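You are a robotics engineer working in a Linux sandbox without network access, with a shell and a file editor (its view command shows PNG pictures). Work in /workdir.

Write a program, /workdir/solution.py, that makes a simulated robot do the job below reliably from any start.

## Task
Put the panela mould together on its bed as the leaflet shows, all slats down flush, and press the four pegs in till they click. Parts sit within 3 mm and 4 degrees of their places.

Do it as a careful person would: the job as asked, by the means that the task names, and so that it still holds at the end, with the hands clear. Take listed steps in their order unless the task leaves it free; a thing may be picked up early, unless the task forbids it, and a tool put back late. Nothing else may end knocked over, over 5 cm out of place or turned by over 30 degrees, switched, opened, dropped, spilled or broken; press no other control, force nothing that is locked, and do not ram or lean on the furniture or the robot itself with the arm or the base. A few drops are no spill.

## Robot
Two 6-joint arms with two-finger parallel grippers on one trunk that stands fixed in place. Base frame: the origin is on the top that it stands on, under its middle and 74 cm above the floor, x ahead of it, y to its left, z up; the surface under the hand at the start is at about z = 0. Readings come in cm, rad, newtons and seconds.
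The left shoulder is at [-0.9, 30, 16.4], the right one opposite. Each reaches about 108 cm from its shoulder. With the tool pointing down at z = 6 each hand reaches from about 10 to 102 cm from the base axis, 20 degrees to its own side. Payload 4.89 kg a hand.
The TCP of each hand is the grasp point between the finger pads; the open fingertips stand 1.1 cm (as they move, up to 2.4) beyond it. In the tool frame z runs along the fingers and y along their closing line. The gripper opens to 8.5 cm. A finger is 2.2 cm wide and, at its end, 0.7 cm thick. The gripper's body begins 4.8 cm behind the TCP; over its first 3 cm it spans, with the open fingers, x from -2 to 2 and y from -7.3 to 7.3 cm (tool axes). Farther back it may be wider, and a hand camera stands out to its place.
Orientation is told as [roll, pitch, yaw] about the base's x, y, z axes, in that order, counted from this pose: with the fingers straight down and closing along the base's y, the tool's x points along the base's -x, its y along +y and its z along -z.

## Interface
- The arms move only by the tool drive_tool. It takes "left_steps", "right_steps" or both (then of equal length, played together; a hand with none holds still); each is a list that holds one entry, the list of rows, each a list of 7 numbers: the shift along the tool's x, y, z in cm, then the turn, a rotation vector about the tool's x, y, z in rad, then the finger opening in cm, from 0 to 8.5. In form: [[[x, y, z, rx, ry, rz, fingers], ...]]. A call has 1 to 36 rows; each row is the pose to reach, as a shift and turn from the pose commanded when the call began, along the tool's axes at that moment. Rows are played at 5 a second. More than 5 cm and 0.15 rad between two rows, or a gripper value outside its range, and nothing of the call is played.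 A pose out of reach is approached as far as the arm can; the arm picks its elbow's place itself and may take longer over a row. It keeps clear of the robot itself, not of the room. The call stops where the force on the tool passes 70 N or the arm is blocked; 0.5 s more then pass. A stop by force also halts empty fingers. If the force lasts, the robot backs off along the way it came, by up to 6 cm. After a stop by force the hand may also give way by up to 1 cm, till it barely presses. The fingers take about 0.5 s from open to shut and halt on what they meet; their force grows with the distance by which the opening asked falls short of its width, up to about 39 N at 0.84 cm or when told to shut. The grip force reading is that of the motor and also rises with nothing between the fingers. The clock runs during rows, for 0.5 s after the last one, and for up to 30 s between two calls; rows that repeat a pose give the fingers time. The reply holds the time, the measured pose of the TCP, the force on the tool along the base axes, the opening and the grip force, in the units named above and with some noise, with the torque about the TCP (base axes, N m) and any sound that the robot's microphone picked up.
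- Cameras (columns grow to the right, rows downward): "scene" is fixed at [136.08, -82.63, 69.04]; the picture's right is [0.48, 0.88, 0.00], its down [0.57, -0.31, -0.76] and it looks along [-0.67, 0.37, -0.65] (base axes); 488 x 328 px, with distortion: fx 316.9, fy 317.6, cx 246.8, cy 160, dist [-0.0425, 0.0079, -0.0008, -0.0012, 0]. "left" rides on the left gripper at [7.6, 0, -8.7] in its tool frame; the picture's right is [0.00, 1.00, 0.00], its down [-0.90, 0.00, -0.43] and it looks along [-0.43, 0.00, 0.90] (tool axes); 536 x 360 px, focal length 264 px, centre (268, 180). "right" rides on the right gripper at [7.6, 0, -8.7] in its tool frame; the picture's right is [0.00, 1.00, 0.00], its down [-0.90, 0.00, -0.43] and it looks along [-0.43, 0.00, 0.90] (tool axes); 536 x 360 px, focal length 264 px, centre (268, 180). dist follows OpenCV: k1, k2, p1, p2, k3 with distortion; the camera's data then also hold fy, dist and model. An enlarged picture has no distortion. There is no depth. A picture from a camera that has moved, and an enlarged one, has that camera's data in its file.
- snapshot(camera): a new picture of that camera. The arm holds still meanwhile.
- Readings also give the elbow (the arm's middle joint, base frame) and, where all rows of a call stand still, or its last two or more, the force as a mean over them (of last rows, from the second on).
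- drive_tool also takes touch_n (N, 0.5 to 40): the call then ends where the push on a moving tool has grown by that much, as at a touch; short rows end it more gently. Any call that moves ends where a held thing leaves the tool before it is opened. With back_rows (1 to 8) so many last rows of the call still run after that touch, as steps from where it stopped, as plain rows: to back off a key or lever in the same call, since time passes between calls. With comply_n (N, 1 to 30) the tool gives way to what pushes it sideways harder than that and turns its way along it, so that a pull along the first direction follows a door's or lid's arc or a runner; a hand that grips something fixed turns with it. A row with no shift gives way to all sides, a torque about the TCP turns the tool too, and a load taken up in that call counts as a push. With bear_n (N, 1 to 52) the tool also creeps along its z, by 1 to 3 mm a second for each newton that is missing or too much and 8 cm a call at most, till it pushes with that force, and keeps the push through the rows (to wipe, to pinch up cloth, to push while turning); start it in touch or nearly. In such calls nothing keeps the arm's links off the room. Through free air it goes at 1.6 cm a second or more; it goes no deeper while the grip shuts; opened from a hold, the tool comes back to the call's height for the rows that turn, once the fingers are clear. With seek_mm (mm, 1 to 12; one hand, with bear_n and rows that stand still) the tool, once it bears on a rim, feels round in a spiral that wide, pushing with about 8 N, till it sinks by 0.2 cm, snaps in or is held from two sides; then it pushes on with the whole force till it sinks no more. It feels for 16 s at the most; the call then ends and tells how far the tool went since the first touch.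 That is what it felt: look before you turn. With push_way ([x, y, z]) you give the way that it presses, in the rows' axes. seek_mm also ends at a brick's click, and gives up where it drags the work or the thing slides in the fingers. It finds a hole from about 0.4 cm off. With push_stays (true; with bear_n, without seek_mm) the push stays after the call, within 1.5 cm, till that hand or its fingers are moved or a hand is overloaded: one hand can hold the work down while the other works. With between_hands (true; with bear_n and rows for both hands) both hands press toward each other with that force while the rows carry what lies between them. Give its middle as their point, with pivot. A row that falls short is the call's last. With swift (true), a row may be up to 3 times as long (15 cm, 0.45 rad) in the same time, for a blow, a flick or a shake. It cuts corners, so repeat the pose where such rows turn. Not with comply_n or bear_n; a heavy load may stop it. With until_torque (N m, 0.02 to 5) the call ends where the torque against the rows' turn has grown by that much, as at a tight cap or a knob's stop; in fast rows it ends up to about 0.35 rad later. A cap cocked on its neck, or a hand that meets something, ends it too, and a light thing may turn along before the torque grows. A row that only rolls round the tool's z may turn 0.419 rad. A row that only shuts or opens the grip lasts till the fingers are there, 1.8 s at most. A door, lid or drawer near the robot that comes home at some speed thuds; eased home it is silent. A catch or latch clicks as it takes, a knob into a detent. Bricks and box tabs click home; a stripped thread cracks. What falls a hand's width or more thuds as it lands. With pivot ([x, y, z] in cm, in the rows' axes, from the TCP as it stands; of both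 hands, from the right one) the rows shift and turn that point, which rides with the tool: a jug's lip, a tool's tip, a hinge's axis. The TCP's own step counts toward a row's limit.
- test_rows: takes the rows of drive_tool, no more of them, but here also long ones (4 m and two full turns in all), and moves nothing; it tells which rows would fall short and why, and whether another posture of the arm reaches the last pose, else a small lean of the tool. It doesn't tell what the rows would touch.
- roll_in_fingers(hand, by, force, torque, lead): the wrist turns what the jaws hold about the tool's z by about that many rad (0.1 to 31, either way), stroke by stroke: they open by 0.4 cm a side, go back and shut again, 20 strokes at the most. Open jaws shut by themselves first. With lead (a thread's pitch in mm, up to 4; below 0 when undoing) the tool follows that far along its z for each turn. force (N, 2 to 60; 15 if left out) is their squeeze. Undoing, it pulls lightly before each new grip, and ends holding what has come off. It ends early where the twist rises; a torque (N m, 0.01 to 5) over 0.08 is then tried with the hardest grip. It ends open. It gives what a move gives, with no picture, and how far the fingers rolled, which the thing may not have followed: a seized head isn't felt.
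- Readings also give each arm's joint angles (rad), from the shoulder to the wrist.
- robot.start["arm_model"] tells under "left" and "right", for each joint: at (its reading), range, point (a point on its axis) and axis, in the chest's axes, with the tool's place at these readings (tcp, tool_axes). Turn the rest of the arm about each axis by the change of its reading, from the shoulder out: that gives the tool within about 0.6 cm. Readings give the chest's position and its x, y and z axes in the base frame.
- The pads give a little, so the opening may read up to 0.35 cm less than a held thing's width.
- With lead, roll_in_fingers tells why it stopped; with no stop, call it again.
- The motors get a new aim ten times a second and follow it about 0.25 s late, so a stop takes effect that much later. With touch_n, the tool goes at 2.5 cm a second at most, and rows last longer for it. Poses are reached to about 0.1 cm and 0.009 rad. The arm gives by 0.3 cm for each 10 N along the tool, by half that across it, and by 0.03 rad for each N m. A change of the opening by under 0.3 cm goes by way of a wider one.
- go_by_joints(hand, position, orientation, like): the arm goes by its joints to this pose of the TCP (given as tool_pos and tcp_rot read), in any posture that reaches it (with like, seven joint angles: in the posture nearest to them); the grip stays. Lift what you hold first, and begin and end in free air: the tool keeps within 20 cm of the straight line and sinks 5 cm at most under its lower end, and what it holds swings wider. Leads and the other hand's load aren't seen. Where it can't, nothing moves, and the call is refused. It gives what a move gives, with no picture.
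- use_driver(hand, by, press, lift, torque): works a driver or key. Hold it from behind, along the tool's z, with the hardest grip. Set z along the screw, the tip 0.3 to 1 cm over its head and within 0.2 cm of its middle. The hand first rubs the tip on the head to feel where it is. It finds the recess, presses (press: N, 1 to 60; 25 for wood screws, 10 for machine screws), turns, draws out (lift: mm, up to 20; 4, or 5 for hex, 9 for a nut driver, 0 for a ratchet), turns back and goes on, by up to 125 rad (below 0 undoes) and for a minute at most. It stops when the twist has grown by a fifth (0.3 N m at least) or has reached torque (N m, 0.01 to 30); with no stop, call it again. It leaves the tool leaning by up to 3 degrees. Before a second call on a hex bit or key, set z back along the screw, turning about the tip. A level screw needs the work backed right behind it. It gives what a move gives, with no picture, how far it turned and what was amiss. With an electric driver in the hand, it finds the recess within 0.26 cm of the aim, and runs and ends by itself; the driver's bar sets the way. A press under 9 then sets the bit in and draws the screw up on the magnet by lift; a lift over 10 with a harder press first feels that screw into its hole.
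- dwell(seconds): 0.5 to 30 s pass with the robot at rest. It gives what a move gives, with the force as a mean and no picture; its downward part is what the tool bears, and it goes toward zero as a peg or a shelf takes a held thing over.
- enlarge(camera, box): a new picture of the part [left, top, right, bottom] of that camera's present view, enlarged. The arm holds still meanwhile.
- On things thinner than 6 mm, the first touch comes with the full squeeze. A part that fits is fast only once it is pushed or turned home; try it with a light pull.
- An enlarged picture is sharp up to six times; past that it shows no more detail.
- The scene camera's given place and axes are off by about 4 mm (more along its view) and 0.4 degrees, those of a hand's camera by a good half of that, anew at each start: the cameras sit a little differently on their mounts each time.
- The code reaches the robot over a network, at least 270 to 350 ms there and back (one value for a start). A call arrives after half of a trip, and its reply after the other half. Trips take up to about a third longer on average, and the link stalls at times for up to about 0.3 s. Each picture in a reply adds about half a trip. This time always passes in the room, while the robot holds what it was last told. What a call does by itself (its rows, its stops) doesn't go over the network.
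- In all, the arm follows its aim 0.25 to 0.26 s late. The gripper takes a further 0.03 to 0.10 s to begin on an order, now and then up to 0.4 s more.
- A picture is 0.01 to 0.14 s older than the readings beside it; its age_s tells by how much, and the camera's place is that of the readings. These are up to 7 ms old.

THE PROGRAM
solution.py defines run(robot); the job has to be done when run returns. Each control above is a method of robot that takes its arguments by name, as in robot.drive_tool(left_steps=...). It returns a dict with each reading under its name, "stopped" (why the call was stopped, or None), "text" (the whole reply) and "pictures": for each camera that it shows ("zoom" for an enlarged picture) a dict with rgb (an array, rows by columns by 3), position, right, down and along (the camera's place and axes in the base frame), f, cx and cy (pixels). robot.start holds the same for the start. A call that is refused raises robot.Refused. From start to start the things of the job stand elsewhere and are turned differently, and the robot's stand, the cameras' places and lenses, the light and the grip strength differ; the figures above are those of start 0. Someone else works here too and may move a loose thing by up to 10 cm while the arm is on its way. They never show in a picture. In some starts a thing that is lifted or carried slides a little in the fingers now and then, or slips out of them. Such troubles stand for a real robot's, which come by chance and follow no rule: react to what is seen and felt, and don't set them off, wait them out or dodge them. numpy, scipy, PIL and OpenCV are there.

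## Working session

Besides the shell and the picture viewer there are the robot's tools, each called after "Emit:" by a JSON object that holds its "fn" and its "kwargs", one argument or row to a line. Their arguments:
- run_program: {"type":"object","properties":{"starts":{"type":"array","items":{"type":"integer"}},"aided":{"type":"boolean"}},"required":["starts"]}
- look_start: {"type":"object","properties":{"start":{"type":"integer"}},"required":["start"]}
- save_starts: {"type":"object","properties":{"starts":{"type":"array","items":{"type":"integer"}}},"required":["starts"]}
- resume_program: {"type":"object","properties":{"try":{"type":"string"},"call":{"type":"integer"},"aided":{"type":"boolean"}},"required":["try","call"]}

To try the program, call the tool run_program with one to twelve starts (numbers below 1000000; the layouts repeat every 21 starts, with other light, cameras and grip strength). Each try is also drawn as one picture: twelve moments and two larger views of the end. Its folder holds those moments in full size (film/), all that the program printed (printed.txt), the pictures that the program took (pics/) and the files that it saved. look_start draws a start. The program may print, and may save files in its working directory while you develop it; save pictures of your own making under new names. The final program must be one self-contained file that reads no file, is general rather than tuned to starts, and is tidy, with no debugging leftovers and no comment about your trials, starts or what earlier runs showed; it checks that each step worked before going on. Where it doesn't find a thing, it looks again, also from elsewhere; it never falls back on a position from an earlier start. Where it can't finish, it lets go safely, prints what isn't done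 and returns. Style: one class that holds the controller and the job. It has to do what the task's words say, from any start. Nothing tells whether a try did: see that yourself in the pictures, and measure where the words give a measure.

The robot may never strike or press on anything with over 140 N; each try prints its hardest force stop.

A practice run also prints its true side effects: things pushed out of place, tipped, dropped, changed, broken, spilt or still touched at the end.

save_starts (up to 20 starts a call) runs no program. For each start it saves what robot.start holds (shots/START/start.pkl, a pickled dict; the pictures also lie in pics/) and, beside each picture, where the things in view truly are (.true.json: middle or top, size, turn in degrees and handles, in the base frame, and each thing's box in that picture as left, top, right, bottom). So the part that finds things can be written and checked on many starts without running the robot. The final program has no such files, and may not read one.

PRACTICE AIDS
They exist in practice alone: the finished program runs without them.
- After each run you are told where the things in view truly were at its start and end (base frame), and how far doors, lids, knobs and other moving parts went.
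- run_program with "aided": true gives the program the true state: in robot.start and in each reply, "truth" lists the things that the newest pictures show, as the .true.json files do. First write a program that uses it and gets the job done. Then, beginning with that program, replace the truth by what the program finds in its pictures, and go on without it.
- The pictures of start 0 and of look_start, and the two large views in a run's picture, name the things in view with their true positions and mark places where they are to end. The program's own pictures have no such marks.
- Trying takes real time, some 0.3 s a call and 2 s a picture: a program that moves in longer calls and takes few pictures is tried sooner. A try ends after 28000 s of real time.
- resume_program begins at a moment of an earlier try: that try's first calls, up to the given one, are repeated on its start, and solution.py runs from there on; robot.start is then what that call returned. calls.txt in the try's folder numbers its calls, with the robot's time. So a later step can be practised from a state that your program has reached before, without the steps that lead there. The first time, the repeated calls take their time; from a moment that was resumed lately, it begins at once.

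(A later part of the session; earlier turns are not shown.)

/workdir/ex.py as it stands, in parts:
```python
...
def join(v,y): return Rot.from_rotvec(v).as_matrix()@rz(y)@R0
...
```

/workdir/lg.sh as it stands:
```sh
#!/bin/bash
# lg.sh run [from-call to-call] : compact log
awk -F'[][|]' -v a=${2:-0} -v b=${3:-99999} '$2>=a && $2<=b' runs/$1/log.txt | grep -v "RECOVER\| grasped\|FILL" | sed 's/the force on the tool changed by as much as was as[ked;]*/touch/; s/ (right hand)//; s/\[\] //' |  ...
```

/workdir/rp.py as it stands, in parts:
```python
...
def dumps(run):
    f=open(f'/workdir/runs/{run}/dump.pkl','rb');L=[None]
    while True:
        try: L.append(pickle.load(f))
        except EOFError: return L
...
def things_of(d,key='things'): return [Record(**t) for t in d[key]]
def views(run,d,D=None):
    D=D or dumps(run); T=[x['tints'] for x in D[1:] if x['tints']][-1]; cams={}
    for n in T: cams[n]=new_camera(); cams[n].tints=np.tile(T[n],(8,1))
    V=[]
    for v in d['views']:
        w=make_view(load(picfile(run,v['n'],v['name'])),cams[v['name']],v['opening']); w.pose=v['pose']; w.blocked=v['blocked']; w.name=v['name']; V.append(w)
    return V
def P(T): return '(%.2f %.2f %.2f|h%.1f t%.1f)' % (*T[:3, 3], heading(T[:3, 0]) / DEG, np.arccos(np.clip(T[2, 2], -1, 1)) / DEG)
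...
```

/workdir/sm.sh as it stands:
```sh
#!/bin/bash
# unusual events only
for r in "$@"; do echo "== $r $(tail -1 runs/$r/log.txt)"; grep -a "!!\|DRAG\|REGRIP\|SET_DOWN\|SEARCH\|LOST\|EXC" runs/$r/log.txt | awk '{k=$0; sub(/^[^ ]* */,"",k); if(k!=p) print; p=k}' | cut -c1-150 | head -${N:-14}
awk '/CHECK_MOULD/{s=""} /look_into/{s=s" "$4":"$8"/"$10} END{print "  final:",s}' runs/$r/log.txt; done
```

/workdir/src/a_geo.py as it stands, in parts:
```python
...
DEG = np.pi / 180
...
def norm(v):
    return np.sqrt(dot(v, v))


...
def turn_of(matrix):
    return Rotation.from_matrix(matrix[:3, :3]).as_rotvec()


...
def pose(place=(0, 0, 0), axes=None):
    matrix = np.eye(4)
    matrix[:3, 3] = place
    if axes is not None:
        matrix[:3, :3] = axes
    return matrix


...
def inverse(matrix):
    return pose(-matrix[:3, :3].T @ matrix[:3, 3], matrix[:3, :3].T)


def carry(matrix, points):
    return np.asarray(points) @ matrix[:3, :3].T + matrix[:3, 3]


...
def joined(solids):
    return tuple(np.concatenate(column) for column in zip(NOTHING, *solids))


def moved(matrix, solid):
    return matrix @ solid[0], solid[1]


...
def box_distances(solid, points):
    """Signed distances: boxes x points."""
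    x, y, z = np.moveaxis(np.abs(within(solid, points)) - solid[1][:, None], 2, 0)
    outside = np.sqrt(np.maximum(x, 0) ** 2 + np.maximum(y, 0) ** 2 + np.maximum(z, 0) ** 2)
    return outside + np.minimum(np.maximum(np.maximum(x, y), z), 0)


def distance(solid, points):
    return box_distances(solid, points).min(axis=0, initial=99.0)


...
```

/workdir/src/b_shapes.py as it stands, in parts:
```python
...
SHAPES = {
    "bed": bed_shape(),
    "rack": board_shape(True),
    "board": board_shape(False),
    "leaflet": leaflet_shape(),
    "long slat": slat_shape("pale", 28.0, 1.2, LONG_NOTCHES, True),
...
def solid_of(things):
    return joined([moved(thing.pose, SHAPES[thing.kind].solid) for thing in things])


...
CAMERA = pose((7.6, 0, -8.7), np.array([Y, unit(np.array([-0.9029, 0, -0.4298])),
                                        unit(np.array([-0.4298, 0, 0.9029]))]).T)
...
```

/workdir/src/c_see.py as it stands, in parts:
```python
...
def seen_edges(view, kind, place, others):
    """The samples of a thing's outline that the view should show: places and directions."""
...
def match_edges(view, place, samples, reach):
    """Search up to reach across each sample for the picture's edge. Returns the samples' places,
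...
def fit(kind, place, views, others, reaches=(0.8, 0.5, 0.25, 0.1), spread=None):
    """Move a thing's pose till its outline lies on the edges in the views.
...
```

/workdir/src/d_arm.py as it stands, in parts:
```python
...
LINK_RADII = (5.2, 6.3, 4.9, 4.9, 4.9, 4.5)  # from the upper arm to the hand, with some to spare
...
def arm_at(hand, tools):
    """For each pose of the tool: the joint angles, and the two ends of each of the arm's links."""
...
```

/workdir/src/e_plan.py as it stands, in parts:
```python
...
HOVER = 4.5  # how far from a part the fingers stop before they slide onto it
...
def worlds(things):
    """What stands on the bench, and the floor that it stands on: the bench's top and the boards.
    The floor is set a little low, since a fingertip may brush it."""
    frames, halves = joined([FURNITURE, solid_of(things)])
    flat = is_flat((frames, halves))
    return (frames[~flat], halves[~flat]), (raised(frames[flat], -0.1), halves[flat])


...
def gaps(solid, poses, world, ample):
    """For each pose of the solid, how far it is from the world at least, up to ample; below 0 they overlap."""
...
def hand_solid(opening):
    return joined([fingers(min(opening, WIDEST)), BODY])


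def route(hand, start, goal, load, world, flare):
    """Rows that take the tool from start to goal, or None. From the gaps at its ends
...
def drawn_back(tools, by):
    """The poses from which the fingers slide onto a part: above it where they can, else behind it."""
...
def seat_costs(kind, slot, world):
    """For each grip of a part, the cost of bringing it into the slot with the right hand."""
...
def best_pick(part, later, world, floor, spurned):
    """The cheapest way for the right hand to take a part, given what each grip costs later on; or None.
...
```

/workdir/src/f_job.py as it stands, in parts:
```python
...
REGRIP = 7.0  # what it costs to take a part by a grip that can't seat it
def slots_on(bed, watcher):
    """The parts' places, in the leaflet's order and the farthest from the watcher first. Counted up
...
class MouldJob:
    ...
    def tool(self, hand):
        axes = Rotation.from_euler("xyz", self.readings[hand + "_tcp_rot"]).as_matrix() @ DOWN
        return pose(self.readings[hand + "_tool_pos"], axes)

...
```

Emit:
{"fn": "run_program", "kwargs": {
  "starts": [1002,1003,1004,1005,1006,1007,1008,1009,1010,1011,1012,1013]
}}

```text
start 1002: the program ran to its end; ended at 997 s after 461 calls; force stops 0; side effects: none; picture: runs/021_start1002/film.png
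truly, at the start (base frame, cm): panela mould bed middle [61.8, -38.8, 2.2], turned 138.0 degrees; long slat middle [93.4, -66.4, 2.8], turned -135.0 degrees; long slat middle [89.5, -62.6, 2.8], turned -135.0 degrees; long slat middle [70.1, -69.6, 2.6], turned 41.0 degrees; cross slat middle [29.3, -22.7, 2.8], turned 52.0 degrees; end beam middle [46.2, -15.3, 2.8], turned 37.0 degrees; cross slat middle [28.4, -17.1, 2.8], turned -134.0 degrees; end beam middle [30.6, -2.3, 2.5], turned -51.0 degrees; locking peg middle [84.6, -39.2, 3.5], turned 119.0 degrees; locking peg middle [68.2, -65.3, 3.5], turned -77.0 degrees; locking peg middle [74.3, -71.5, 3.5], turned -139.0 degrees; locking peg middle [91.7, -38.3, 3.5], turned -97.0 degrees; mould leaflet middle [35.2, -55.3, 13.3], turned 140.0 degrees; cross slat board middle [39.4, -17.7, 0.5], turned 135.0 degrees
truly, at the end (base frame, cm): panela mould bed middle [61.8, -38.8, 2.2], turned 138.0 degrees; long slat middle [61.8, -38.9, 4.9], turned 138.0 degrees; long slat middle [57.6, -43.5, 4.9], turned 138.0 degrees; long slat middle [66.0, -34.3, 4.9], turned -42.0 degrees; cross slat middle [59.2, -36.5, 4.9], turned 48.0 degrees; end beam middle [69.9, -46.3, 4.9], turned 48.0 degrees; cross slat middle [64.4, -41.2, 4.9], turned -132.0 degrees; end beam middle [53.6, -31.4, 4.9], turned -132.0 degrees; locking peg middle [59.8, -24.7, 5.2], turned 149.0 degrees; locking peg middle [76.0, -39.5, 5.2], turned -83.0 degrees; locking peg middle [47.5, -38.2, 5.2], turned -144.0 degrees; locking peg middle [63.8, -53.0, 5.2], turned -101.0 degrees; long slat board middle [86.6, -59.7, 2.3], turned 135.0 degrees; mould leaflet middle [35.2, -55.3, 13.3], turned 140.0 degrees
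Trying again: the cross slat slipped out of the right hand.
All slats are flush and all pegs are home.

start 1003: the program ran to its end; ended at 918 s after 471 calls; force stops 0; side effects: none; picture: runs/021_start1003/film.png
truly, at the start (base frame, cm): panela mould bed middle [62.9, -38.9, 2.2], turned 135.0 degrees; long slat middle [87.0, -70.8, 2.8], turned 47.0 degrees; long slat middle [89.5, -62.6, 2.8], turned -135.0 degrees; long slat middle [85.6, -58.7, 2.8], turned -135.0 degrees; cross slat middle [44.6, -28.3, 2.8], turned 27.0 degrees; end beam middle [44.6, -17.7, 2.8], turned -135.0 degrees; cross slat middle [32.7, -2.3, 1.8], turned 54.0 degrees; end beam middle [37.8, -17.0, 2.8], turned -134.0 degrees; locking peg middle [97.9, -70.7, 3.5], turned 146.0 degrees; locking peg middle [68.1, -63.3, 3.5], turned -180.0 degrees; locking peg middle [77.9, -26.4, 3.5], turned 29.0 degrees; locking peg middle [78.0, -49.3, 1.4], turned -138.0 degrees; mould leaflet middle [36.8, -56.3, 13.3], turned 120.0 degrees; cross slat board middle [42.1, -15.2, 0.5], turned 135.0 degrees
truly, at the end (base frame, cm): panela mould bed middle [62.9, -38.9, 2.2], turned 135.0 degrees; long slat middle [67.4, -34.5, 4.9], turned 135.0 degrees; long slat middle [63.0, -38.9, 4.9], turned 135.0 degrees; long slat middle [58.6, -43.3, 4.9], turned 135.0 degrees; cross slat middle [65.4, -41.4, 4.9], turned 45.0 degrees; end beam middle [70.7, -46.7, 4.9], turned -135.0 degrees; cross slat middle [60.5, -36.4, 4.9], turned 45.0 degrees; end beam middle [55.2, -31.1, 4.9], turned -135.0 degrees; locking peg middle [77.2, -40.2, 5.2], turned -172.0 degrees; locking peg middle [48.7, -37.5, 5.2], turned -79.0 degrees; locking peg middle [64.3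, -53.1, 5.2], turned 51.0 degrees; locking peg middle [61.6, -24.7, 5.2], turned -46.0 degrees; long slat board middle [86.6, -59.7, 2.3], turned 135.0 degrees; cross slat board middle [42.1, -15.2, 0.5], turned 135.0 degrees
All slats are flush and all pegs are home.

start 1004: the program ran to its end; ended at 965 s after 458 calls; force stops 0; side effects: none; picture: runs/021_start1004/film.png
truly, at the start (base frame, cm): panela mould bed middle [60.7, -42.3, 2.2], turned 136.0 degrees; long slat middle [89.5, -70.4, 2.8], turned -131.0 degrees; long slat middle [91.8, -61.7, 2.8], turned -138.0 degrees; long slat middle [90.2, -54.2, 2.8], turned -128.0 degrees; cross slat middle [48.9, -21.8, 2.8], turned -141.0 degrees; end beam middle [45.1, -17.2, 2.8], turned -141.0 degrees; cross slat middle [41.3, -12.5, 2.8], turned -141.0 degrees; end beam middle [35.9, -2.4, 2.7], turned -105.0 degrees; locking peg middle [80.8, -32.7, 3.5], turned -33.0 degrees; locking peg middle [72.7, -22.5, 3.5], turned -11.0 degrees; locking peg middle [68.7, -69.0, 3.5], turned -140.0 degrees; locking peg middle [70.1, -60.1, 1.4], turned 178.0 degrees; mould leaflet middle [37.0, -54.7, 13.3], turned 131.0 degrees; cross slat board middle [42.9, -14.5, 0.5], turned 129.0 degrees; red t-shirt middle [19.1, 15.5, 3.5]
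truly, at the end (base frame, cm): panela mould bed middle [60.7, -42.3, 2.2], turned 136.0 degrees; long slat middle [65.1, -37.9, 4.9], turned -44.0 degrees; long slat middle [60.7, -42.3, 4.9], turned 136.0 degrees; long slat middle [56.3, -46.8, 4.9], turned -44.0 degrees; cross slat middle [63.2, -44.7, 4.9], turned -135.0 degrees; end beam middle [68.5, -50.0, 4.9], turned -135.0 degrees; cross slat middle [58.2, -39.9, 4.9], turned -135.0 degrees; end beam middle [52.8, -34.6, 4.9], turned -135.0 degrees; locking peg middle [46.4, -41.1, 5.2], turned -74.0 degrees; locking peg middle [62.1, -56.5, 5.2], turned 30.0 degrees; locking peg middle [74.9, -43.5, 5.2], turned -66.0 degrees; locking peg middle [59.2, -28.1, 5.2], turned -117.0 degrees; mould leaflet middle [37.0, -54.7, 13.3], turned 131.0 degrees; long slat board middle [89.1, -58.7, 2.3], turned 132.0 degrees; cross slat board middle [42.9, -14.5, 0.5], turned 129.0 degrees
All slats are flush and all pegs are home.

start 1005: the program ran to its end; ended at 985 s after 498 calls; force stops 0; side effects: none; picture: runs/021_start1005/film.png
truly, at the start (base frame, cm): panela mould bed middle [62.9, -38.9, 2.2], turned 135.0 degrees; long slat middle [93.4, -66.4, 2.8], turned -135.0 degrees; long slat middle [89.5, -62.6, 2.8], turned -135.0 degrees; long slat middle [87.3, -33.9, 1.8], turned 133.0 degrees; cross slat middle [48.3, -13.3, 2.8], turned 33.0 degrees; end beam middle [31.6, -25.8, 2.8], turned -139.0 degrees; cross slat middle [35.9, -13.9, 2.8], turned -136.0 degrees; end beam middle [27.7, -4.1, 2.6], turned -94.0 degrees; locking peg middle [76.3, -51.3, 2.6], turned 12.0 degrees; locking peg middle [72.9, -71.0, 3.5], turned 46.0 degrees; locking peg middle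 [64.5, -61.7, 3.5], turned -143.0 degrees; locking peg middle [99.2, -69.2, 3.5], turned 106.0 degrees; mould leaflet middle [48.7, -65.4, 13.3], turned 134.0 degrees; cross slat board middle [37.6, -15.7, 0.5], turned 134.0 degrees
truly, at the end (base frame, cm): panela mould bed middle [62.9, -38.9, 2.2], turned 135.0 degrees; long slat middle [67.3, -34.5, 4.9], turned -45.0 degrees; long slat middle [62.9, -38.8, 4.9], turned -45.0 degrees; long slat middle [58.5, -43.2, 4.9], turned 135.0 degrees; cross slat middle [65.4, -41.4, 4.9], turned 45.0 degrees; end beam middle [55.2, -31.0, 4.9], turned 45.0 degrees; cross slat middle [60.4, -36.4, 4.9], turned -135.0 degrees; end beam middle [70.6, -46.6, 4.9], turned -135.0 degrees; locking peg middle [61.6, -24.7, 5.2], turned 58.0 degrees; locking peg middle [64.3, -53.1, 5.2], turned 72.0 degrees; locking peg middle [48.7, -37.5, 5.2], turned -148.0 degrees; locking peg middle [77.2, -40.2, 5.2], turned 131.0 degrees; cross slat board middle [37.6, -15.7, 0.5], turned 134.0 degrees; mould leaflet middle [48.7, -65.4, 13.3], turned 134.0 degrees
Trying again: the end beam slipped out of the right hand.
All slats are flush and all pegs are home.

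start 1006: the program ran to its end; ended at 950 s after 453 calls; force stops 0; side effects: none; picture: runs/021_start1006/film.png
truly, at the start (base frame, cm): panela mould bed middle [59.9, -40.2, 2.2], turned 135.0 degrees; long slat middle [93.3, -66.1, 2.8], turned -136.0 degrees; long slat middle [84.3, -68.2, 2.8], turned -128.0 degrees; long slat middle [85.6, -58.2, 2.8], turned -136.0 degrees; cross slat middle [42.7, -25.3, 2.8], turned 43.0 degrees; end beam middle [67.4, -17.9, 2.4], turned -26.0 degrees; cross slat middle [35.0, -19.8, 2.8], turned -169.0 degrees; end beam middle [34.1, -7.0, 2.8], turned 38.0 degrees; locking peg middle [94.7, -43.7, 0.8], turned -115.0 degrees; locking peg middle [67.3, -68.4, 3.5], turned 161.0 degrees; locking peg middle [95.0, -72.2, 3.5], turned 52.0 degrees; locking peg middle [77.1, -60.3, 4.0], turned 170.0 degrees; mould leaflet middle [40.1, -57.5, 13.3], turned 125.0 degrees; cross slat board middle [42.5, -14.7, 0.5], turned 135.0 degrees; red t-shirt middle [19.1, 15.5, 3.5]
truly, at the end (base frame, cm): panela mould bed middle [59.9, -40.2, 2.2], turned 135.0 degrees; long slat middle [64.3, -35.9, 4.9], turned -45.0 degrees; long slat middle [55.4, -44.5, 4.9], turned -45.0 degrees; long slat middle [59.9, -40.2, 4.9], turned -45.0 degrees; cross slat middle [57.4, -37.7, 4.9], turned 45.0 degrees; end beam middle [52.1, -32.3, 4.9], turned -136.0 degrees; cross slat middle [62.3, -42.7, 4.9], turned -135.0 degrees; end beam middle [67.6, -48.0, 4.9], turned 45.0 degrees; locking peg middle [58.7, -26.0, 5.2], turned -28.0 degrees; locking peg middle [61.1, -54.4, 5.2], turned 64.0 degrees; locking peg middle [45.7, -38.7, 5.2], turned 18.0 degrees; locking peg middle [74.1, -41.6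, 5.2], turned -150.0 degrees; long slat board middle [86.7, -59.3, 2.3], turned 134.0 degrees; mould leaflet middle [40.1, -57.5, 13.3], turned 125.0 degrees; cross slat board middle [42.5, -14.7, 0.5], turned 135.0 degrees
All slats are flush and all pegs are home.

start 1007: the program ran to its end; ended at 1150 s after 535 calls; force stops 0; side effects: none; picture: runs/021_start1007/film.png
truly, at the start (base frame, cm): panela mould bed middle [65.5, -36.7, 2.2], turned 133.0 degrees; long slat middle [93.4, -66.4, 2.8], turned -135.0 degrees; long slat middle [89.5, -62.6, 2.8], turned -135.0 degrees; long slat middle [85.6, -58.7, 2.8], turned -135.0 degrees; cross slat middle [51.0, -20.7, 2.8], turned -130.0 degrees; end beam middle [40.0, -6.4, 2.8], turned -52.0 degrees; cross slat middle [32.3, -22.2, 2.8], turned 49.0 degrees; end beam middle [26.7, -14.9, 2.8], turned -105.0 degrees; locking peg middle [79.8, -27.1, 3.5], turned 25.0 degrees; locking peg middle [74.2, -64.5, 1.8], turned 123.0 degrees; locking peg middle [97.5, -68.9, 3.5], turned -128.0 degrees; locking peg middle [90.7, -74.8, 1.3], turned 95.0 degrees; mould leaflet middle [41.4, -61.9, 13.3], turned 131.0 degrees; cross slat board middle [40.6, -16.4, 0.5], turned 138.0 degrees; red t-shirt middle [19.1, 15.5, 3.5]
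truly, at the end (base frame, cm): panela mould bed middle [65.5, -36.7, 2.2], turned 133.0 degrees; long slat middle [70.0, -32.5, 4.9], turned -47.0 degrees; long slat middle [61.0, -41.0, 4.9], turned -47.0 degrees; long slat middle [65.5, -36.7, 4.9], turned -47.0 degrees; cross slat middle [63.1, -34.1, 4.9], turned -137.0 degrees; end beam middle [72.9, -44.8, 4.9], turned -137.0 degrees; cross slat middle [67.9, -39.2, 4.9], turned 43.0 degrees; end beam middle [57.9, -28.7, 4.9], turned -137.0 degrees; locking peg middle [66.3, -50.9, 5.2], turned 87.0 degrees; locking peg middle [64.6, -22.4, 5.2], turned -122.0 degrees; locking peg middle [51.3, -34.9, 5.2], turned -114.0 degrees; locking peg middle [79.6, -38.5, 5.2], turned 96.0 degrees; long slat board middle [86.6, -59.7, 2.3], turned 135.0 degrees; mould leaflet middle [41.4, -61.9, 13.3], turned 131.0 degrees
Trying again: the peg slipped out of the right hand.
All slats are flush and all pegs are home.

start 1008: the program ran to its end; ended at 881 s after 434 calls; force stops 0; side effects: none; picture: runs/021_start1008/film.png
truly, at the start (base frame, cm): panela mould bed middle [66.0, -41.9, 2.2], turned 139.0 degrees; long slat middle [99.3, -64.1, 2.8], turned 53.0 degrees; long slat middle [87.8, -70.0, 2.8], turned -134.0 degrees; long slat middle [90.2, -60.8, 2.8], turned -131.0 degrees; cross slat middle [51.0, -25.2, 2.8], turned -126.0 degrees; end beam middle [43.6, -23.4, 2.8], turned -143.0 degrees; cross slat middle [44.0, -14.6, 2.8], turned -139.0 degrees; end beam middle [37.4, -1.6, 2.5], turned -51.0 degrees; locking peg middle [100.8, -55.3, 1.8], turned -29.0 degrees; locking peg middle [70.8, -65.2, 3.5], turned -129.0 degrees; locking peg middle [100.3,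 -69.3, 1.8], turned -65.0 degrees; locking peg middle [84.7, -37.9, 3.5], turned 48.0 degrees; mould leaflet middle [52.0, -70.4, 13.3], turned 126.0 degrees; cross slat board middle [45.6, -16.5, 0.5], turned 131.0 degrees; red t-shirt middle [22.7, 11.9, 3.5]
truly, at the end (base frame, cm): panela mould bed middle [66.0, -41.9, 2.2], turned 139.0 degrees; long slat middle [70.1, -37.3, 4.9], turned 139.0 degrees; long slat middle [66.1, -42.0, 4.9], turned -41.0 degrees; long slat middle [62.0, -46.6, 4.9], turned 139.0 degrees; cross slat middle [68.7, -44.3, 4.9], turned -131.0 degrees; end beam middle [74.3, -49.2, 4.9], turned -131.0 degrees; cross slat middle [63.5, -39.6, 4.9], turned -131.0 degrees; end beam middle [57.8, -34.7, 4.9], turned -131.0 degrees; locking peg middle [63.7, -27.8, 5.2], turned -154.0 degrees; locking peg middle [51.8, -41.5, 5.2], turned 164.0 degrees; locking peg middle [80.3, -42.3, 5.2], turned 16.0 degrees; locking peg middle [68.4, -56.0, 5.2], turned 110.0 degrees; long slat board middle [91.3, -61.8, 2.3], turned 139.0 degrees; mould leaflet middle [52.0, -70.4, 13.3], turned 126.0 degrees; cross slat board middle [45.6, -16.5, 0.5], turned 131.0 degrees
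truly, parts that move: snack box back wall turns from 90 (shut) to 0 (open) degrees: -0 at the start, -0 to -0 on the way, -0 at the end
All slats are flush and all pegs are home.

start 1009: the program ran to its end; ended at 894 s after 434 calls; force stops 0; side effects: none; picture: runs/021_start1009/film.png
truly, at the start (base frame, cm): panela mould bed middle [62.4, -40.0, 2.2], turned -52.0 degrees; long slat middle [93.0, -69.0, 2.8], turned -139.0 degrees; long slat middle [89.4, -64.8, 2.8], turned -139.0 degrees; long slat middle [91.3, -77.3, 1.8], turned 37.0 degrees; cross slat middle [47.6, -22.2, 2.8], turned -134.0 degrees; end beam middle [43.2, -18.1, 2.8], turned -134.0 degrees; cross slat middle [38.9, -13.9, 2.8], turned -134.0 degrees; end beam middle [36.2, -5.4, 2.8], turned -132.0 degrees; locking peg middle [82.6, -63.6, 1.8], turned 171.0 degrees; locking peg middle [72.8, -24.9, 3.5], turned 171.0 degrees; locking peg middle [78.1, -28.0, 3.5], turned -137.0 degrees; locking peg middle [76.9, -69.9, 1.8], turned 2.0 degrees; mould leaflet middle [47.0, -67.3, 13.3], turned 139.0 degrees; cross slat board middle [40.7, -15.6, 0.5], turned 136.0 degrees; red t-shirt middle [19.1, 15.5, 3.5]
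truly, at the end (base frame, cm): panela mould bed middle [62.4, -40.0, 2.2], turned -52.0 degrees; long slat middle [62.4, -40.0, 4.9], turned -52.0 degrees; long slat middle [57.5, -43.8, 4.9], turned -52.0 degrees; long slat middle [67.3, -36.3, 4.9], turned -52.0 degrees; cross slat middle [60.2, -37.3, 4.9], turned -142.0 degrees; end beam middle [69.1, -48.8, 4.9], turned -142.0 degrees; cross slat middle [64.5, -42.9, 4.9], turned -142.0 degrees; end beam middle [55.7, -31.3, 4.9], turned -143.0 degrees; locking peg middle [62.9, -25.7, 5.2], turned 47.0 degrees; locking peg middle [76.3, -43.2, 5.2], turned -170.0 degrees; locking peg middle [61.9, -54.3, 5.2], turned -152.0 degrees; locking peg middle [48.5, -36.9, 5.2], turned -112.0 degrees; long slat board middle [86.8, -61.8, 2.3], turned 131.0 degrees; cross slat board middle [40.7, -15.6, 0.5], turned 136.0 degrees; mould leaflet middle [47.2, -67.2, 13.3], turned 140.0 degrees
All slats are flush and all pegs are home.

start 1010: the program ran to its end; ended at 960 s after 464 calls; force stops 0; side effects: none; picture: runs/021_start1010/film.png
truly, at the start (base frame, cm): panela mould bed middle [62.8, -40.1, 2.2], turned 133.0 degrees; long slat middle [91.9, -70.3, 2.8], turned 30.0 degrees; long slat middle [89.5, -62.6, 2.8], turned -135.0 degrees; long slat middle [97.4, -46.3, 1.8], turned 137.0 degrees; cross slat middle [58.4, -17.4, 2.8], turned 48.0 degrees; end beam middle [45.2, -16.5, 2.8], turned -139.0 degrees; cross slat middle [41.1, -13.2, 2.8], turned -139.0 degrees; end beam middle [36.9, -0.1, 2.6], turned 22.0 degrees; locking peg middle [87.8, -58.0, 1.8], turned -152.0 degrees; locking peg middle [81.1, -49.0, 1.8], turned 133.0 degrees; locking peg middle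 [77.4, -28.5, 3.5], turned 94.0 degrees; locking peg middle [77.1, -67.0, 1.8], turned -158.0 degrees; mould leaflet middle [35.0, -54.8, 13.3], turned 121.0 degrees; cross slat board middle [42.9, -13.9, 0.5], turned 131.0 degrees; red t-shirt middle [19.1, 15.5, 3.5]
truly, at the end (base frame, cm): panela mould bed middle [62.8, -40.1, 2.2], turned 133.0 degrees; long slat middle [67.4, -35.9, 4.9], turned -47.0 degrees; long slat middle [62.8, -40.2, 4.9], turned -47.0 degrees; long slat middle [58.3, -44.4, 4.9], turned 133.0 degrees; cross slat middle [65.2, -42.7, 4.9], turned 43.0 degrees; end beam middle [70.3, -48.2, 4.9], turned -137.0 degrees; cross slat middle [60.4, -37.6, 4.9], turned -137.0 degrees; end beam middle [55.4, -32.1, 4.9], turned 43.0 degrees; locking peg middle [48.7, -38.2, 5.2], turned -140.0 degrees; locking peg middle [62.0, -25.8, 5.2], turned -133.0 degrees; locking peg middle [63.7, -54.4, 5.2], turned 55.0 degrees; locking peg middle [77.0, -41.9, 5.2], turned -36.0 degrees; long slat board middle [86.6, -59.7, 2.3], turned 135.0 degrees; mould leaflet middle [35.0, -54.8, 13.3], turned 121.0 degrees; cross slat board middle [42.9, -13.9, 0.5], turned 131.0 degrees
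Trying again: the peg slipped out of the right hand.
All slats are flush and all pegs are home.

start 1011: the program ran to its end; ended at 1045 s after 482 calls; force stops 0; side effects: none; picture: runs/021_start1011/film.png
truly, at the start (base frame, cm): panela mould bed middle [62.9, -39.8, 2.2], turned -132.0 degrees; long slat middle [95.2, -70.2, 2.8], turned 54.0 degrees; long slat middle [89.7, -64.0, 2.8], turned -140.0 degrees; long slat middle [86.1, -59.9, 2.8], turned -140.0 degrees; cross slat middle [49.9, -28.1, 1.1], turned 28.0 degrees; end beam middle [41.0, -22.4, 2.8], turned 44.0 degrees; cross slat middle [38.9, -12.2, 2.8], turned -137.0 degrees; end beam middle [27.8, -2.3, 2.5], turned 173.0 degrees; locking peg middle [85.2, -34.4, 3.5], turned -165.0 degrees; locking peg middle [75.5, -49.3, 0.8], turned -179.0 degrees; locking peg middle [87.4, -53.8, 1.8], turned -51.0 degrees; locking peg middle [93.8, -44.7, 3.5], turned 42.0 degrees; mould leaflet middle [43.4, -62.8, 13.3], turned 143.0 degrees; cross slat board middle [40.6, -14.0, 0.5], turned 133.0 degrees; red t-shirt middle [19.1, 15.5, 3.5]
truly, at the end (base frame, cm): panela mould bed middle [62.9, -39.8, 2.2], turned -132.0 degrees; long slat middle [58.3, -35.7, 4.9], turned 48.0 degrees; long slat middle [67.5, -43.9, 4.9], turned -132.0 degrees; long slat middle [62.9, -39.8, 4.9], turned -132.0 degrees; cross slat middle [65.3, -37.2, 4.9], turned 138.0 degrees; end beam middle [55.5, -48.0, 4.9], turned 138.0 degrees; cross slat middle [60.5, -42.4, 4.9], turned 138.0 degrees; end beam middle [70.2, -31.6, 4.9], turned 138.0 degrees; locking peg middle [48.8, -41.9, 5.2], turned 153.0 degrees; locking peg middle [77.0, -37.7, 5.2], turned 141.0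 degrees; locking peg middle [63.5, -25.6, 5.2], turned -132.0 degrees; locking peg middle [62.3, -54.1, 5.2], turned 17.0 degrees; cross slat board middle [40.6, -14.0, 0.5], turned 133.0 degrees; mould leaflet middle [43.4, -62.8, 13.3], turned 143.0 degrees
truly, parts that move: snack box front wall turns from 90 (shut) to 0 (open) degrees: -0 at the start, -0 to -0 on the way, -0 at the end
All slats are flush and all pegs are home.

start 1012: the program ran to its end; ended at 1211 s after 559 calls; force stops 0; side effects: none; picture: runs/021_start1012/film.png
truly, at the start (base frame, cm): panela mould bed middle [60.7, -39.5, 2.2], turned 136.0 degrees; long slat middle [75.6, -72.3, 1.8], turned 134.0 degrees; long slat middle [93.5, -64.6, 2.8], turned -130.0 degrees; long slat middle [84.9, -56.9, 2.8], turned -136.0 degrees; cross slat middle [28.5, -5.5, 0.6], turned 46.0 degrees; end beam middle [42.9, -20.4, 2.8], turned 49.0 degrees; cross slat middle [43.8, -12.1, 2.8], turned 36.0 degrees; end beam middle [33.2, -10.9, 2.8], turned -133.0 degrees; locking peg middle [65.8, -19.4, 3.5], turned -64.0 degrees; locking peg middle [93.2, -73.8, 3.5], turned 128.0 degrees; locking peg middle [89.0, -59.4, 1.8], turned 106.0 degrees; locking peg middle [69.7, -58.1, 1.8], turned 125.0 degrees; cross slat board middle [39.4, -16.8, 0.5], turned 137.0 degrees; mould leaflet middle [49.3, -65.8, 13.3], turned 138.0 degrees; red t-shirt middle [19.1, 15.5, 3.5]
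truly, at the end (base frame, cm): panela mould bed middle [60.7, -39.5, 2.2], turned 136.0 degrees; long slat middle [65.0, -35.1, 4.9], turned 136.0 degrees; long slat middle [60.7, -39.6, 4.9], turned -44.0 degrees; long slat middle [56.4, -44.0, 4.9], turned 136.0 degrees; cross slat middle [58.2, -37.1, 4.9], turned 46.0 degrees; end beam middle [52.7, -32.0, 4.9], turned 46.0 degrees; cross slat middle [63.3, -41.9, 4.9], turned 46.0 degrees; end beam middle [68.6, -47.1, 4.9], turned -134.0 degrees; locking peg middle [62.4, -53.7, 5.2], turned -142.0 degrees; locking peg middle [46.5, -38.5, 5.2], turned 160.0 degrees; locking peg middle [74.9, -40.5, 5.2], turned -162.0 degrees; locking peg middle [59.0, -25.3, 5.2], turned -133.0 degrees; long slat board middle [85.9, -58.0, 2.3], turned 134.0 degrees; mould leaflet middle [49.3, -65.8, 13.3], turned 138.0 degrees; cross slat board middle [39.4, -16.8, 0.5], turned 137.0 degrees
truly, parts that move: snack box left front ear turns from 90 (shut) to 0 (open) degrees: -0 at the start, -0 to -0 on the way, -0 at the end
Trying again: the fingers can't get at the cross slat.
All slats are flush and all pegs are home.

start 1013: the program ran to its end; ended at 985 s after 479 calls; force stops 0; side effects: none; picture: runs/021_start1013/film.png
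truly, at the start (base frame, cm): panela mould bed middle [62.2, -39.6, 2.2], turned 136.0 degrees; long slat middle [93.4, -66.4, 2.8], turned -135.0 degrees; long slat middle [82.7, -73.2, 2.8], turned 45.0 degrees; long slat middle [76.7, -68.4, 2.8], turned -137.0 degrees; cross slat middle [55.8, -15.4, 2.8], turned 43.0 degrees; end beam middle [28.0, -7.1, 1.8], turned 59.0 degrees; cross slat middle [44.4, -20.0, 2.8], turned 46.0 degrees; end beam middle [41.0, -17.2, 2.8], turned -134.0 degrees; locking peg middle [70.3, -65.6, 3.5], turned -90.0 degrees; locking peg middle [87.0, -39.7, 3.5], turned -175.0 degrees; locking peg middle [76.2, -52.2, 1.8], turned -31.0 degrees; locking peg middle [73.6, -27.6, 3.5], turned 129.0 degrees; mould leaflet middle [37.7, -55.7, 13.3], turned 147.0 degrees; cross slat board middle [42.2, -16.3, 0.5], turned 137.0 degrees; red t-shirt middle [19.1, 15.5, 3.5]
truly, at the end (base frame, cm): panela mould bed middle [62.2, -39.6, 2.2], turned 136.0 degrees; long slat middle [66.5, -35.1, 4.9], turned 136.0 degrees; long slat middle [62.2, -39.6, 4.9], turned 136.0 degrees; long slat middle [57.9, -44.0, 4.9], turned 136.0 degrees; cross slat middle [64.7, -42.0, 4.9], turned 46.0 degrees; end beam middle [54.3, -31.8, 4.9], turned 46.0 degrees; cross slat middle [59.7, -37.2, 4.9], turned 46.0 degrees; end beam middle [70.0, -47.3, 4.9], turned -134.0 degrees; locking peg middle [76.4, -40.7, 5.2], turned -67.0 degrees; locking peg middle [47.9, -38.4, 5.2], turned 140.0 degrees; locking peg middle [60.7, -25.4, 5.2], turned 135.0 degrees; locking peg middle [63.7, -53.8, 5.2], turned 147.0 degrees; mould leaflet middle [37.7, -55.7, 13.3], turned 147.0 degrees; cross slat board middle [42.2, -16.3, 0.5], turned 137.0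 degrees; long slat board middle [86.6, -59.7, 2.3], turned 135.0 degrees
truly, parts that move: snack box lid turns from 90 (shut) to 0 (open) degrees: 0 at the start, 0 to 0 on the way, 0 at the end
All slats are flush and all pegs are home.
```

```bash
cd /workdir; N=12 ./sm.sh $(ls runs | grep ^021) | grep -v final | cut -c1-150; grep -a "survey" runs/021_start1009/log.txt runs/020_start22/log.txt | cut -c1-110; grep -a "grasp right\|let_go\|PRESS" runs/021_start1009/log.txt | cut -c1-130 | head -40
```

```text
== 021_start1002 [461|997|251] END
[150|351|107]   !! pick the cross slat slipped out of the right hand 
[150|351|107] LOOK_FOR_LOST
[159|370|110]   !! MOVED #13 leaflet (40.40 -48.32 0.00|h139.6 t0.0) (40.35 -47.95 0.00|h140.0 t0.0)
== 021_start1003 [471|918|222] END
[417|797|190] SET_DOWN
== 021_start1004 [458|965|224] END
[404|831|190] SET_DOWN
== 021_start1005 [498|985|241] END
[262|529|145]   !! pick the end beam slipped out of the right hand 
[262|529|145] LOOK_FOR_LOST
[285|587|166] REGRIP
== 021_start1006 [453|950|216] END
[399|819|182] SET_DOWN
== 021_start1007 [535|1150|280] END
[364|734|182] SET_DOWN
[447|929|218]   !! go the peg slipped out of the right hand 
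[456|946|240] LOOK_FOR_LOST
[480|1026|253] SET_DOWN
== 021_start1008 [434|881|212] END
[111|258|95]   !! MOVED #9 rack (91.39 -61.87 -0.00|h49.1 t0.0) (91.30 -61.81 -0.00|h49.1 t0.0)
[312|636|170]   !! MOVED #28 rack (91.30 -61.81 -0.00|h49.1 t0.0) (91.39 -61.85 -0.00|h49.1 t0.0)
== 021_start1009 [434|894|217] END
== 021_start1010 [464|960|247] END
[404|815|207] SET_DOWN
[405|822|209]   !! go the peg slipped out of the right hand 
[405|822|209] LOOK_FOR_LOST
== 021_start1011 [482|1045|259] END
[181|428|150] REGRIP
[427|918|230] SET_DOWN
== 021_start1012 [559|1211|296] END
[121|274|99]   !! MOVED #10 rack (85.95 -58.16 0.00|h43.7 t0.0) (85.94 -58.05 0.00|h43.8 t0.0)
[185|401|150]   DRAG (28.50 -5.52 0.58|h-133.9 t90.4) (np.float64(9.475775999491155), '(28.50 -5.52 3.56|h180.0 t180.0)', array([0.72, 2.91, 0.  ]))
[203|465|156]   !! pick the fingers can't get at the cross slat 
[212|489|182]   DRAG (28.54 -5.51 0.57|h-133.9 t90.5) (np.float64(9.513670466992604), '(28.54 -5.51 3.56|h180.0 t180.0)', array([0.72, 2.91, 0.  ]))
[238|568|186] REGRIP
[443|952|249] SET_DOWN
== 021_start1013 [479|985|235] END
[262|548|152]   !! MOVED #23 board (42.12 -16.24 -0.00|h46.3 t0.0) (42.24 -16.30 -0.00|h46.6 t0.0)
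[418|855|200] SET_DOWN
runs/021_start1009/log.txt:[41|102|64] survey leaf(53.12 -60.20 -0.00|h139.3 t0.0)0.63 bed(62.36 -40.01 -0.00|
runs/020_start22/log.txt:[41|103|71] survey leaf(53.30 -60.03 0.00|h139.7 t0.0)0.58 bed(62.44 -40.03 -0.00|h-5
[52|150|73]  grasp right (89.34 -64.81 4.58|h-139.0 t179.8) w1.2 o3.2 cost0.1 grip (0.00 0.00 1.80|h180.0 t180.0)
[66|176|78]  let_go right (57.44 -43.78 4.81|h127.6 t0.2)
[83|208|86]  grasp right (92.88 -69.00 4.49|h-139.1 t165.0) w1.2 o3.2 cost0.4 grip (-0.10 0.00 1.72|h180.0 t165.0)
[98|236|91]  let_go right (62.36 -40.04 5.31|h127.9 t0.5)
[115|266|97]  grasp right (91.20 -77.13 4.08|h-142.8 t173.0) w1.2 o3.2 cost1.2 grip (0.00 0.00 2.30|h180.0 t180.0)
[130|293|101]  let_go right (67.29 -36.23 4.86|h-52.4 t0.1)
[146|329|112]  grasp right (40.90 -11.80 4.57|h-134.2 t179.6) w1.2 o3.2 cost0.4 grip (2.84 0.00 1.80|h180.0 t180.0)
[162|354|115]  let_go right (64.52 -42.78 4.90|h37.6 t0.1)
[179|391|124]  grasp right (49.50 -20.16 4.60|h-134.2 t179.9) w1.2 o3.2 cost0.4 grip (2.84 0.00 1.80|h180.0 t180.0)
[195|417|128]  let_go right (60.19 -37.25 4.90|h37.9 t0.1)
[212|454|137]  grasp right (41.25 -20.05 5.47|h-134.2 t179.8) w2.2 o4.2 cost1.5 grip (-2.82 0.00 2.68|h180.0 t180.0)
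[228|481|141]  let_go right (69.08 -48.75 4.87|h37.6 t0.0)
[245|518|148]  grasp right (38.05 -3.23 5.48|h-131.7 t179.8) w2.2 o4.2 cost1.5 grip (2.82 0.00 2.68|h180.0 t180.0)
[261|544|152]  let_go right (55.65 -31.29 4.89|h37.6 t0.1)
[279|584|162]  grasp right (78.02 -27.96 7.16|h-38.6 t179.8) w2.0 o4.0 cost0.1 grip (0.00 0.00 1.19|h180.0 t180.0)
[293|606|165]  let_go right (61.93 -54.32 10.06|h127.9 t0.4)
[298|609|165]  PRESS (61.87 -54.28 10.07|h-52.4 t0.0)
[318|659|172]  grasp right (72.80 -24.85 7.16|h-95.2 t179.9) w2.0 o4.0 cost0.1 grip (0.00 0.00 1.19|h180.0 t180.0)
[332|680|175]  let_go right (76.29 -43.06 10.36|h112.6 t0.1)
[337|684|176]  PRESS (76.29 -43.17 10.35|h-52.4 t0.0)
[356|728|181]  grasp right (76.87 -73.06 3.70|h-90.0 t136.8) w2.0 o3.2 cost3.2 grip (1.53 0.00 0.93|h180.0 t140.0)
[371|755|183]  let_go right (48.43 -36.85 10.02|h-37.0 t0.1)
[376|758|184]  PRESS (48.44 -36.85 10.05|h-52.4 t0.0)
[395|800|189]  grasp right (83.58 -60.54 4.17|h-89.5 t152.5) w2.0 o3.2 cost5.1 grip (-2.07 0.00 0.89|h180.0 t120.0)
[410|829|192]  let_go right (62.80 -25.76 10.20|h-7.6 t0.3)
[415|832|193]  PRESS (62.86 -25.74 10.19|h-52.4 t0.0)
```

```bash
cd /workdir && ./lg.sh 021_start1012 185 232 170 | grep -v "in hand"; cat > q20.py <<'E'
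from rp import *
for run in sys.argv[1:]:
    D=dumps(run); L=[t for t in things_of(D[3]) if t.kind=='leaflet'][0]
    lv=[]
    for k in range(3,len(D)):
        d=dict(D[k]); d['views']=[v for v in d['views'] if v['name']=='left']
        if not d['views']: continue
        v=views(run,d,D)[0]; others=solid_of([t for t in things_of(D[k]) if t.kind!='leaflet'])
        seen=seen_edges(v,'leaflet',L.pose,others)
        if len(seen)>10:
            pts,gain,off,w,span=match_edges(v,L.pose,seen,0.6)
            p=fit('leaflet',L.pose,[v],others,spread=np.array([.3,.3,1e-3,1e-4,1e-4,.02]))
            lv.append('%d:%.2f,%.2f,%.1f'%(d['views'][0]['n'],*(p-L.pose)[:2,3],turn_of(p@inverse(L.pose))[2]/DEG))
    print(run,' '.join(lv))
E
python q20.py 021_start1009 020_start22
```

```text
[185|401|127]  take_in #17 4  cros(28.50 -5.52 0.58|h-133.9 t90.4)0.83 end (33.20 -10.98 2.80|h46.9 t0.0)0.84 [0, 1, 2, 4]
[185|401|150]   DRAG (28.50 -5.52 0.58|h-133.9 t90.4) (np.float64(9.475775999491155), '(28.50 -5.52 3.56|h180.0 t180.0)', array([0.72, 2.91, 0.  ]))
[190|436|150]    stop stopped in row 5: the force on the tool changed by as muc (28.41 -5.59 3.57|h179.8 t179.9) [-0.6, 1.3, 1.2] 0.0
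[192|439|150]    stop stopped in row 2: the force on the tool changed by as muc (28.46 -5.51 3.57|h179.8 t179.8) [-0.3, 0.1, 2.9] 0.0
[203|465|153]  take_in #18 4  cros(28.54 -5.50 0.58|h-133.9 t90.3)0.83 end (33.21 -10.99 2.81|h46.9 t0.1)0.84 [0, 1, 2, 4]
[203|465|156]   !! pick the fingers can't get at the cross slat 
[212|489|162]  take_in #19 4  cros(28.54 -5.51 0.57|h-133.9 t90.5)0.82 end (33.20 -11.00 2.80|h46.9 t0.1)0.86 [0, 1, 2, 4]
[212|489|182]   DRAG (28.54 -5.51 0.57|h-133.9 t90.5) (np.float64(9.513670466992604), '(28.54 -5.51 3.56|h180.0 t180.0)', array([0.72, 2.91, 0.  ]))
[218|525|182]    stop stopped in row 5: the force on the tool changed by as muc (28.46 -5.47 3.60|h179.9 t179.6) [0.5, 1.1, 0.5] 0.01
[220|528|182]    stop stopped in row 5: the force on the tool changed by as muc (28.79 -4.16 3.57|h179.9 t179.6) [0.2, -0.2, 2.8] 0.01
[231|552|185]  take_in #20 4  cros(28.72 -4.49 0.58|h-133.7 t90.4)0.84 end (33.21 -10.99 2.79|h46.9 t0.0)0.83 [0, 1, 2, 4]
021_start1009 61:0.05,0.16,0.0 69:0.12,0.10,0.0 93:0.10,0.04,-0.2 101:0.13,0.09,0.1 125:0.09,0.11,-0.0 133:0.10,0.12,0.1 155:0.13,0.12,0.1 165:0.15,0.07,0.0 188:0.10,0.11,0.0 198:0.14,0.09,0.0 231:0.09,0.01,0.3 254:0.04,0.07,-0.3 264:0.08,0.09,-0.1 288:0.02,0.13,0.1 296:0.10,0.10,0.0 327:0.04,0.10,0.2 335:0.08,0.02,0.3 366:0.13,0.19,-0.0 374:0.13,0.20,0.1 405:0.11,0.13,-0.2 413:0.11,0.12,-0.1 431:-0.01,0.09,-0.6 431:-0.01,0.09,-0.6 431:-0.01,0.09,-0.6 431:-0.01,0.09,-0.6 431:-0.01,0.09,-0.6 431:-0.01,0.09,-0.6 431:-0.01,0.09,-0.6 431:-0.01,0.09,-0.6 431:-0.01,0.09,-0.6 431:-0.01,0.09,-0.6 431:-0.01,0.09,-0.6
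020_start22 62:-0.05,-0.02,-0.4 70:0.00,-0.07,-0.4 95:-0.04,0.01,-0.3 102:-0.04,-0.01,-0.3 110:0.02,-0.08,-0.4 133:-0.01,-0.01,-0.0 141:-0.02,-0.02,-0.1 163:0.00,-0.06,-0.2 173:0.04,-0.07,-0.4 196:-0.02,-0.05,-0.4 206:0.03,-0.06,-0.3 229:-0.05,-0.04,-0.3 262:0.01,-0.01,-0.2 272:0.03,-0.04,-0.3 295:-0.05,-0.01,-0.4 303:-0.00,-0.04,-0.4 333:-0.04,-0.02,-0.4 341:0.02,-0.09,-0.3 372:0.01,0.05,-0.2 380:0.02,0.06,-0.2 434:0.07,0.05,-0.1 442:0.04,0.05,-0.1 459:0.07,0.05,-0.1 459:0.07,0.05,-0.1 459:0.07,0.05,-0.1 459:0.07,0.05,-0.1 459:0.07,0.05,-0.1 459:0.07,0.05,-0.1 459:0.07,0.05,-0.1 459:0.07,0.05,-0.1 459:0.07,0.05,-0.1 459:0.07,0.05,-0.1 459:0.07,0.05,-0.1
```

```bash
cd /workdir && cat > q21.py <<'E'
from rp import *
run='021_start1009';D=dumps(run)
ks=[k for k in range(1,len(D)) if D[k]['views'] and 335<D[k]['views'][0]['n']<380]
for k in ks: print(k,D[k]['tag'],[(v['name'],v['n']) for v in D[k]['views']])
T=things_of(D[ks[0]]); L=[t for t in T if t.kind=='leaflet'][0]; W=solid_of([L])
def rep(tag,tool,op):
    j,links=arm_at('right',tool[None])
    g=[distance(W,np.linspace(a[0],b[0],30)).min()-r for (a,b),r in zip(links,LINK_RADII)]
    print(tag,P(tool),np.round(g,1),'hand',gaps(hand_solid(op),tool[None],W,9.).round(1))
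for k in ks:
    for v in D[k]['views']:
        if v['name']=='right': rep('view%d'%v['n'],v['given']@inverse(CAMERA),v['opening'])
E
python q21.py; sed -n 345,372p runs/021_start1009/calls.txt | tr '\n' ';'; grep -a "^\[3[4-7][0-9]|" runs/021_start1009/log.txt | cut -c1-200
```

```text
30 take_in [('right', 347), ('right', 349), ('right', 351), ('scene', 352)]
31 held [('left', 366), ('right', 367), ('scene', 368)]
32 into [('left', 374), ('right', 375), ('scene', 376)]
view347 (77.71 -70.52 12.91|h-179.9 t166.3) [13.3 11.4 11.1 10.5 21.8 17.9] hand [9.]
view349 (84.88 -63.43 15.39|h40.0 t157.5) [15.  10.   9.9 22.7 34.3 29.8] hand [9.]
view351 (74.91 -60.09 15.21|h100.2 t157.2) [21.8 22.  15.  14.1 25.5 24.1] hand [9.]
view367 (49.72 -37.63 15.84|h143.0 t140.1) [25.3 28.9 15.2 14.2 25.  21.4] hand [9.]
view375 (49.64 -37.69 15.38|h143.1 t140.5) [25.3 28.9 15.  14.1 25.  21.2] hand [9.]
345 703.5 s drive_tool;346 708.0 s drive_tool;347 708.3 s enlarge;348 713.9 s drive_tool;349 714.2 s enlarge;350 717.7 s drive_tool;351 718.0 s enlarge;352 718.5 s enlarge;353 723.6 s drive_tool;354 727.6 s drive_tool;355 727.9 s enlarge;356 728.4 s enlarge;357 730.4 s drive_tool;358 732.5 s drive_tool;359 733.9 s drive_tool;360 735.5 s drive_tool;361 740.5 s drive_tool;362 745.2 s drive_tool;363 745.5 s enlarge;364 746.0 s enlarge;365 746.5 s enlarge;366 747.6 s enlarge;367 748.1 s enlarge;368 748.6 s enlarge;369 751.7 s drive_tool;370 752.9 s drive_tool;371 755.2 s drive_tool;372 756.6 s drive_tool;[342|696|176]    stop stopped in row 5 (right hand): the force on the tool changed by as muc [] (76.24 -43.22 13.76|h-179.9 t179.9) [-0.6, 0.0, 0.3] 0.0
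[343|698|176]      ['heard: snap'] (76.30 -43.32 11.08|h-179.9 t179.6) [-1.3, -0.2, 18.8] 0.0
[344|700|176] FILL peg (48.44 -36.85 7.70|h-52.4 t0.0)
[352|718|180]  take_in #30 4  peg(76.87 -72.32 2.07|h-34.7 t83.2)0.75 peg(82.97 -61.12 2.06|h117.6 t83.3)0.71 [0, 0, 0, 2]
[356|728|181]  grasp right (76.87 -73.06 3.70|h-90.0 t136.8) w2.0 o3.2 cost3.2 grip (1.53 0.00 0.93|h180.0 t140.0)
[359|734|181]  grasped right w 1.94 err [-0.05  0.04 -0.01] [0.0, -0.3, -0.6]
[368|745|183]   in hand #31 ['l', 'r', 's'] score 0.74 slid [-0.04  0.03 -0.03] [-0.47  0.43 -0.15]
[371|755|183]  let_go right (48.43 -36.85 10.02|h-37.0 t0.1)
[376|758|184]  look_into #32 peg False lrs score 0.71 misfit 2.35 [-0.04  0.02  2.34] [-0.98  0.31  3.36]
[376|758|184]  PRESS (48.44 -36.85 10.05|h-52.4 t0.0)
```

```bash
cd /workdir && cat >> q21.py <<'E'
print('--')
peg=[t for t in things_of(D[30]) if t.kind=='peg' and t.pose[1,3]<-70][0]
T=things_of(D[30]); peg=[t for t in T if t.kind=='peg' and t.pose[1,3]<-70][0]
w,f=worlds([t for t in T if t is not peg]); bed=[t for t in T if t.kind=='bed'][0]
slot=[s for s in slots_on(bed.pose,np.array([20,20,30.])) if s.kind=='peg' and norm(s.pose[:2,3]-(48.44,-36.85))<1][0]
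later=seat_costs('peg',slot,joined([w,f]))
way=best_pick(peg,np.minimum(later,REGRIP),w,f,[])
rep('grasp',way.tool,way.opening); rep('hover',drawn_back(way.tool,HOVER),way.opening)
start=D[30]['views'][2]['given']@inverse(CAMERA); goal=D[31]['tool']
def mins(path,op):
    G=[]
    for tool in path:
        j,links=arm_at('right',tool[None])
        G.append([distance(W,np.linspace(a[0],b[0],30)).min()-r for (a,b),r in zip(links,LINK_RADII)]+[gaps(hand_solid(op),tool[None],W,9.)[0]])
    G=np.array(G); print(len(path),G.min(0).round(1),G.argmin(0), P(path[G.min(1).argmin()]))
mins(route('right',start,drawn_back(way.tool,HOVER),hand_solid(way.opening),joined([w,f]),0.22),way.opening)
mins(route('right',drawn_back(way.tool,HOVER),goal,joined([hand_solid(2.0),moved(inverse(way.grip),SHAPES['peg'].solid)]),joined([w,f]),0.22),2.0)
E
python q21.py | sed -n '/--/,$p'
```

```text
--
grasp (76.87 -73.06 3.70|h-90.0 t136.8) [4.9 3.  0.7 2.6 4.6 8.1] hand [4.1]
hover (76.87 -73.06 8.20|h-90.0 t136.8) [5.3 4.2 3.  3.9 6.4 9.1] hand [5.2]
31 [5.3 4.2 2.8 2.6 6.4 9.  3.9] [30 30 24 25 30 28 22] (76.56 -70.97 9.33|h-121.5 t147.4)
37 [5.5 4.5 4.3 4.3 6.4 6.8 3.4] [0 0 0 3 5 5 5] (68.52 -62.16 13.34|h-90.0 t136.8)
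```

```bash
cd /workdir && cat >> q21.py <<'E'
j,links=arm_at('right',way.tool[None]); a,b=links[2][:,0]; pts=np.linspace(a,b,40); d=distance(W,pts); print('at',d.argmin()/39, carry(inverse(L.pose),pts[d.argmin()]).round(1), box_distances(W,pts).min(1).round(1))
E
python q21.py | tail -1; ls runs/021_start1009/film runs/020_start22/film runs/01*_start1/film | tr '\n' ' '; grep -a "grasp right (76" runs/020_start22/log.txt runs/01*_start1/log.txt | cut -c1-150
```

```text
at 0.8205128205128205 [-21.4  19.6  28.4] [ 5.6 27.4 23.8 18.  12.1]
runs/011_start1/film: 00_0s.png 01_7s.png 02_7s.png 03_15s.png 04_21s.png 05_28s.png 06_35s.png 07_41s.png 08_49s.png 09_59s.png 10_68s.png 11_68s.png  runs/012_start1/film: 00_0s.png 01_21s.png 02_49s.png 03_113s.png 04_153s.png 05_199s.png 06_269s.png 07_339s.png 08_425s.png 09_536s.png 10_666s.png 11_785s.png  runs/020_start22/film: 00_0s.png 01_20s.png 02_64s.png 03_127s.png 04_167s.png 05_209s.png 06_300s.png 07_378s.png 08_471s.png 09_585s.png 10_807s.png 11_931s.png  runs/021_start1009/film: 00_0s.png 01_20s.png 02_47s.png 03_127s.png 04_167s.png 05_209s.png 06_266s.png 07_334s.png 08_417s.png 09_585s.png 10_731s.png 11_894s.png runs/020_start22/log.txt:[362|720|183]  grasp right (76.95 -73.11 3.69|h-90.0 t136.8) w2.0 o3.2 cost3.3 grip (1.53 0.00 0.93|h180.0 t140.0)
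runs/012_start1/log.txt:[309|673|136]  grasp right (76.72 -73.37 3.69|h97.6 t136.4) w2.0 o3.2 cost3.2 gap0.50 tilt0 grip (-1.53 0.00 1.23|h180.0 t140.
```

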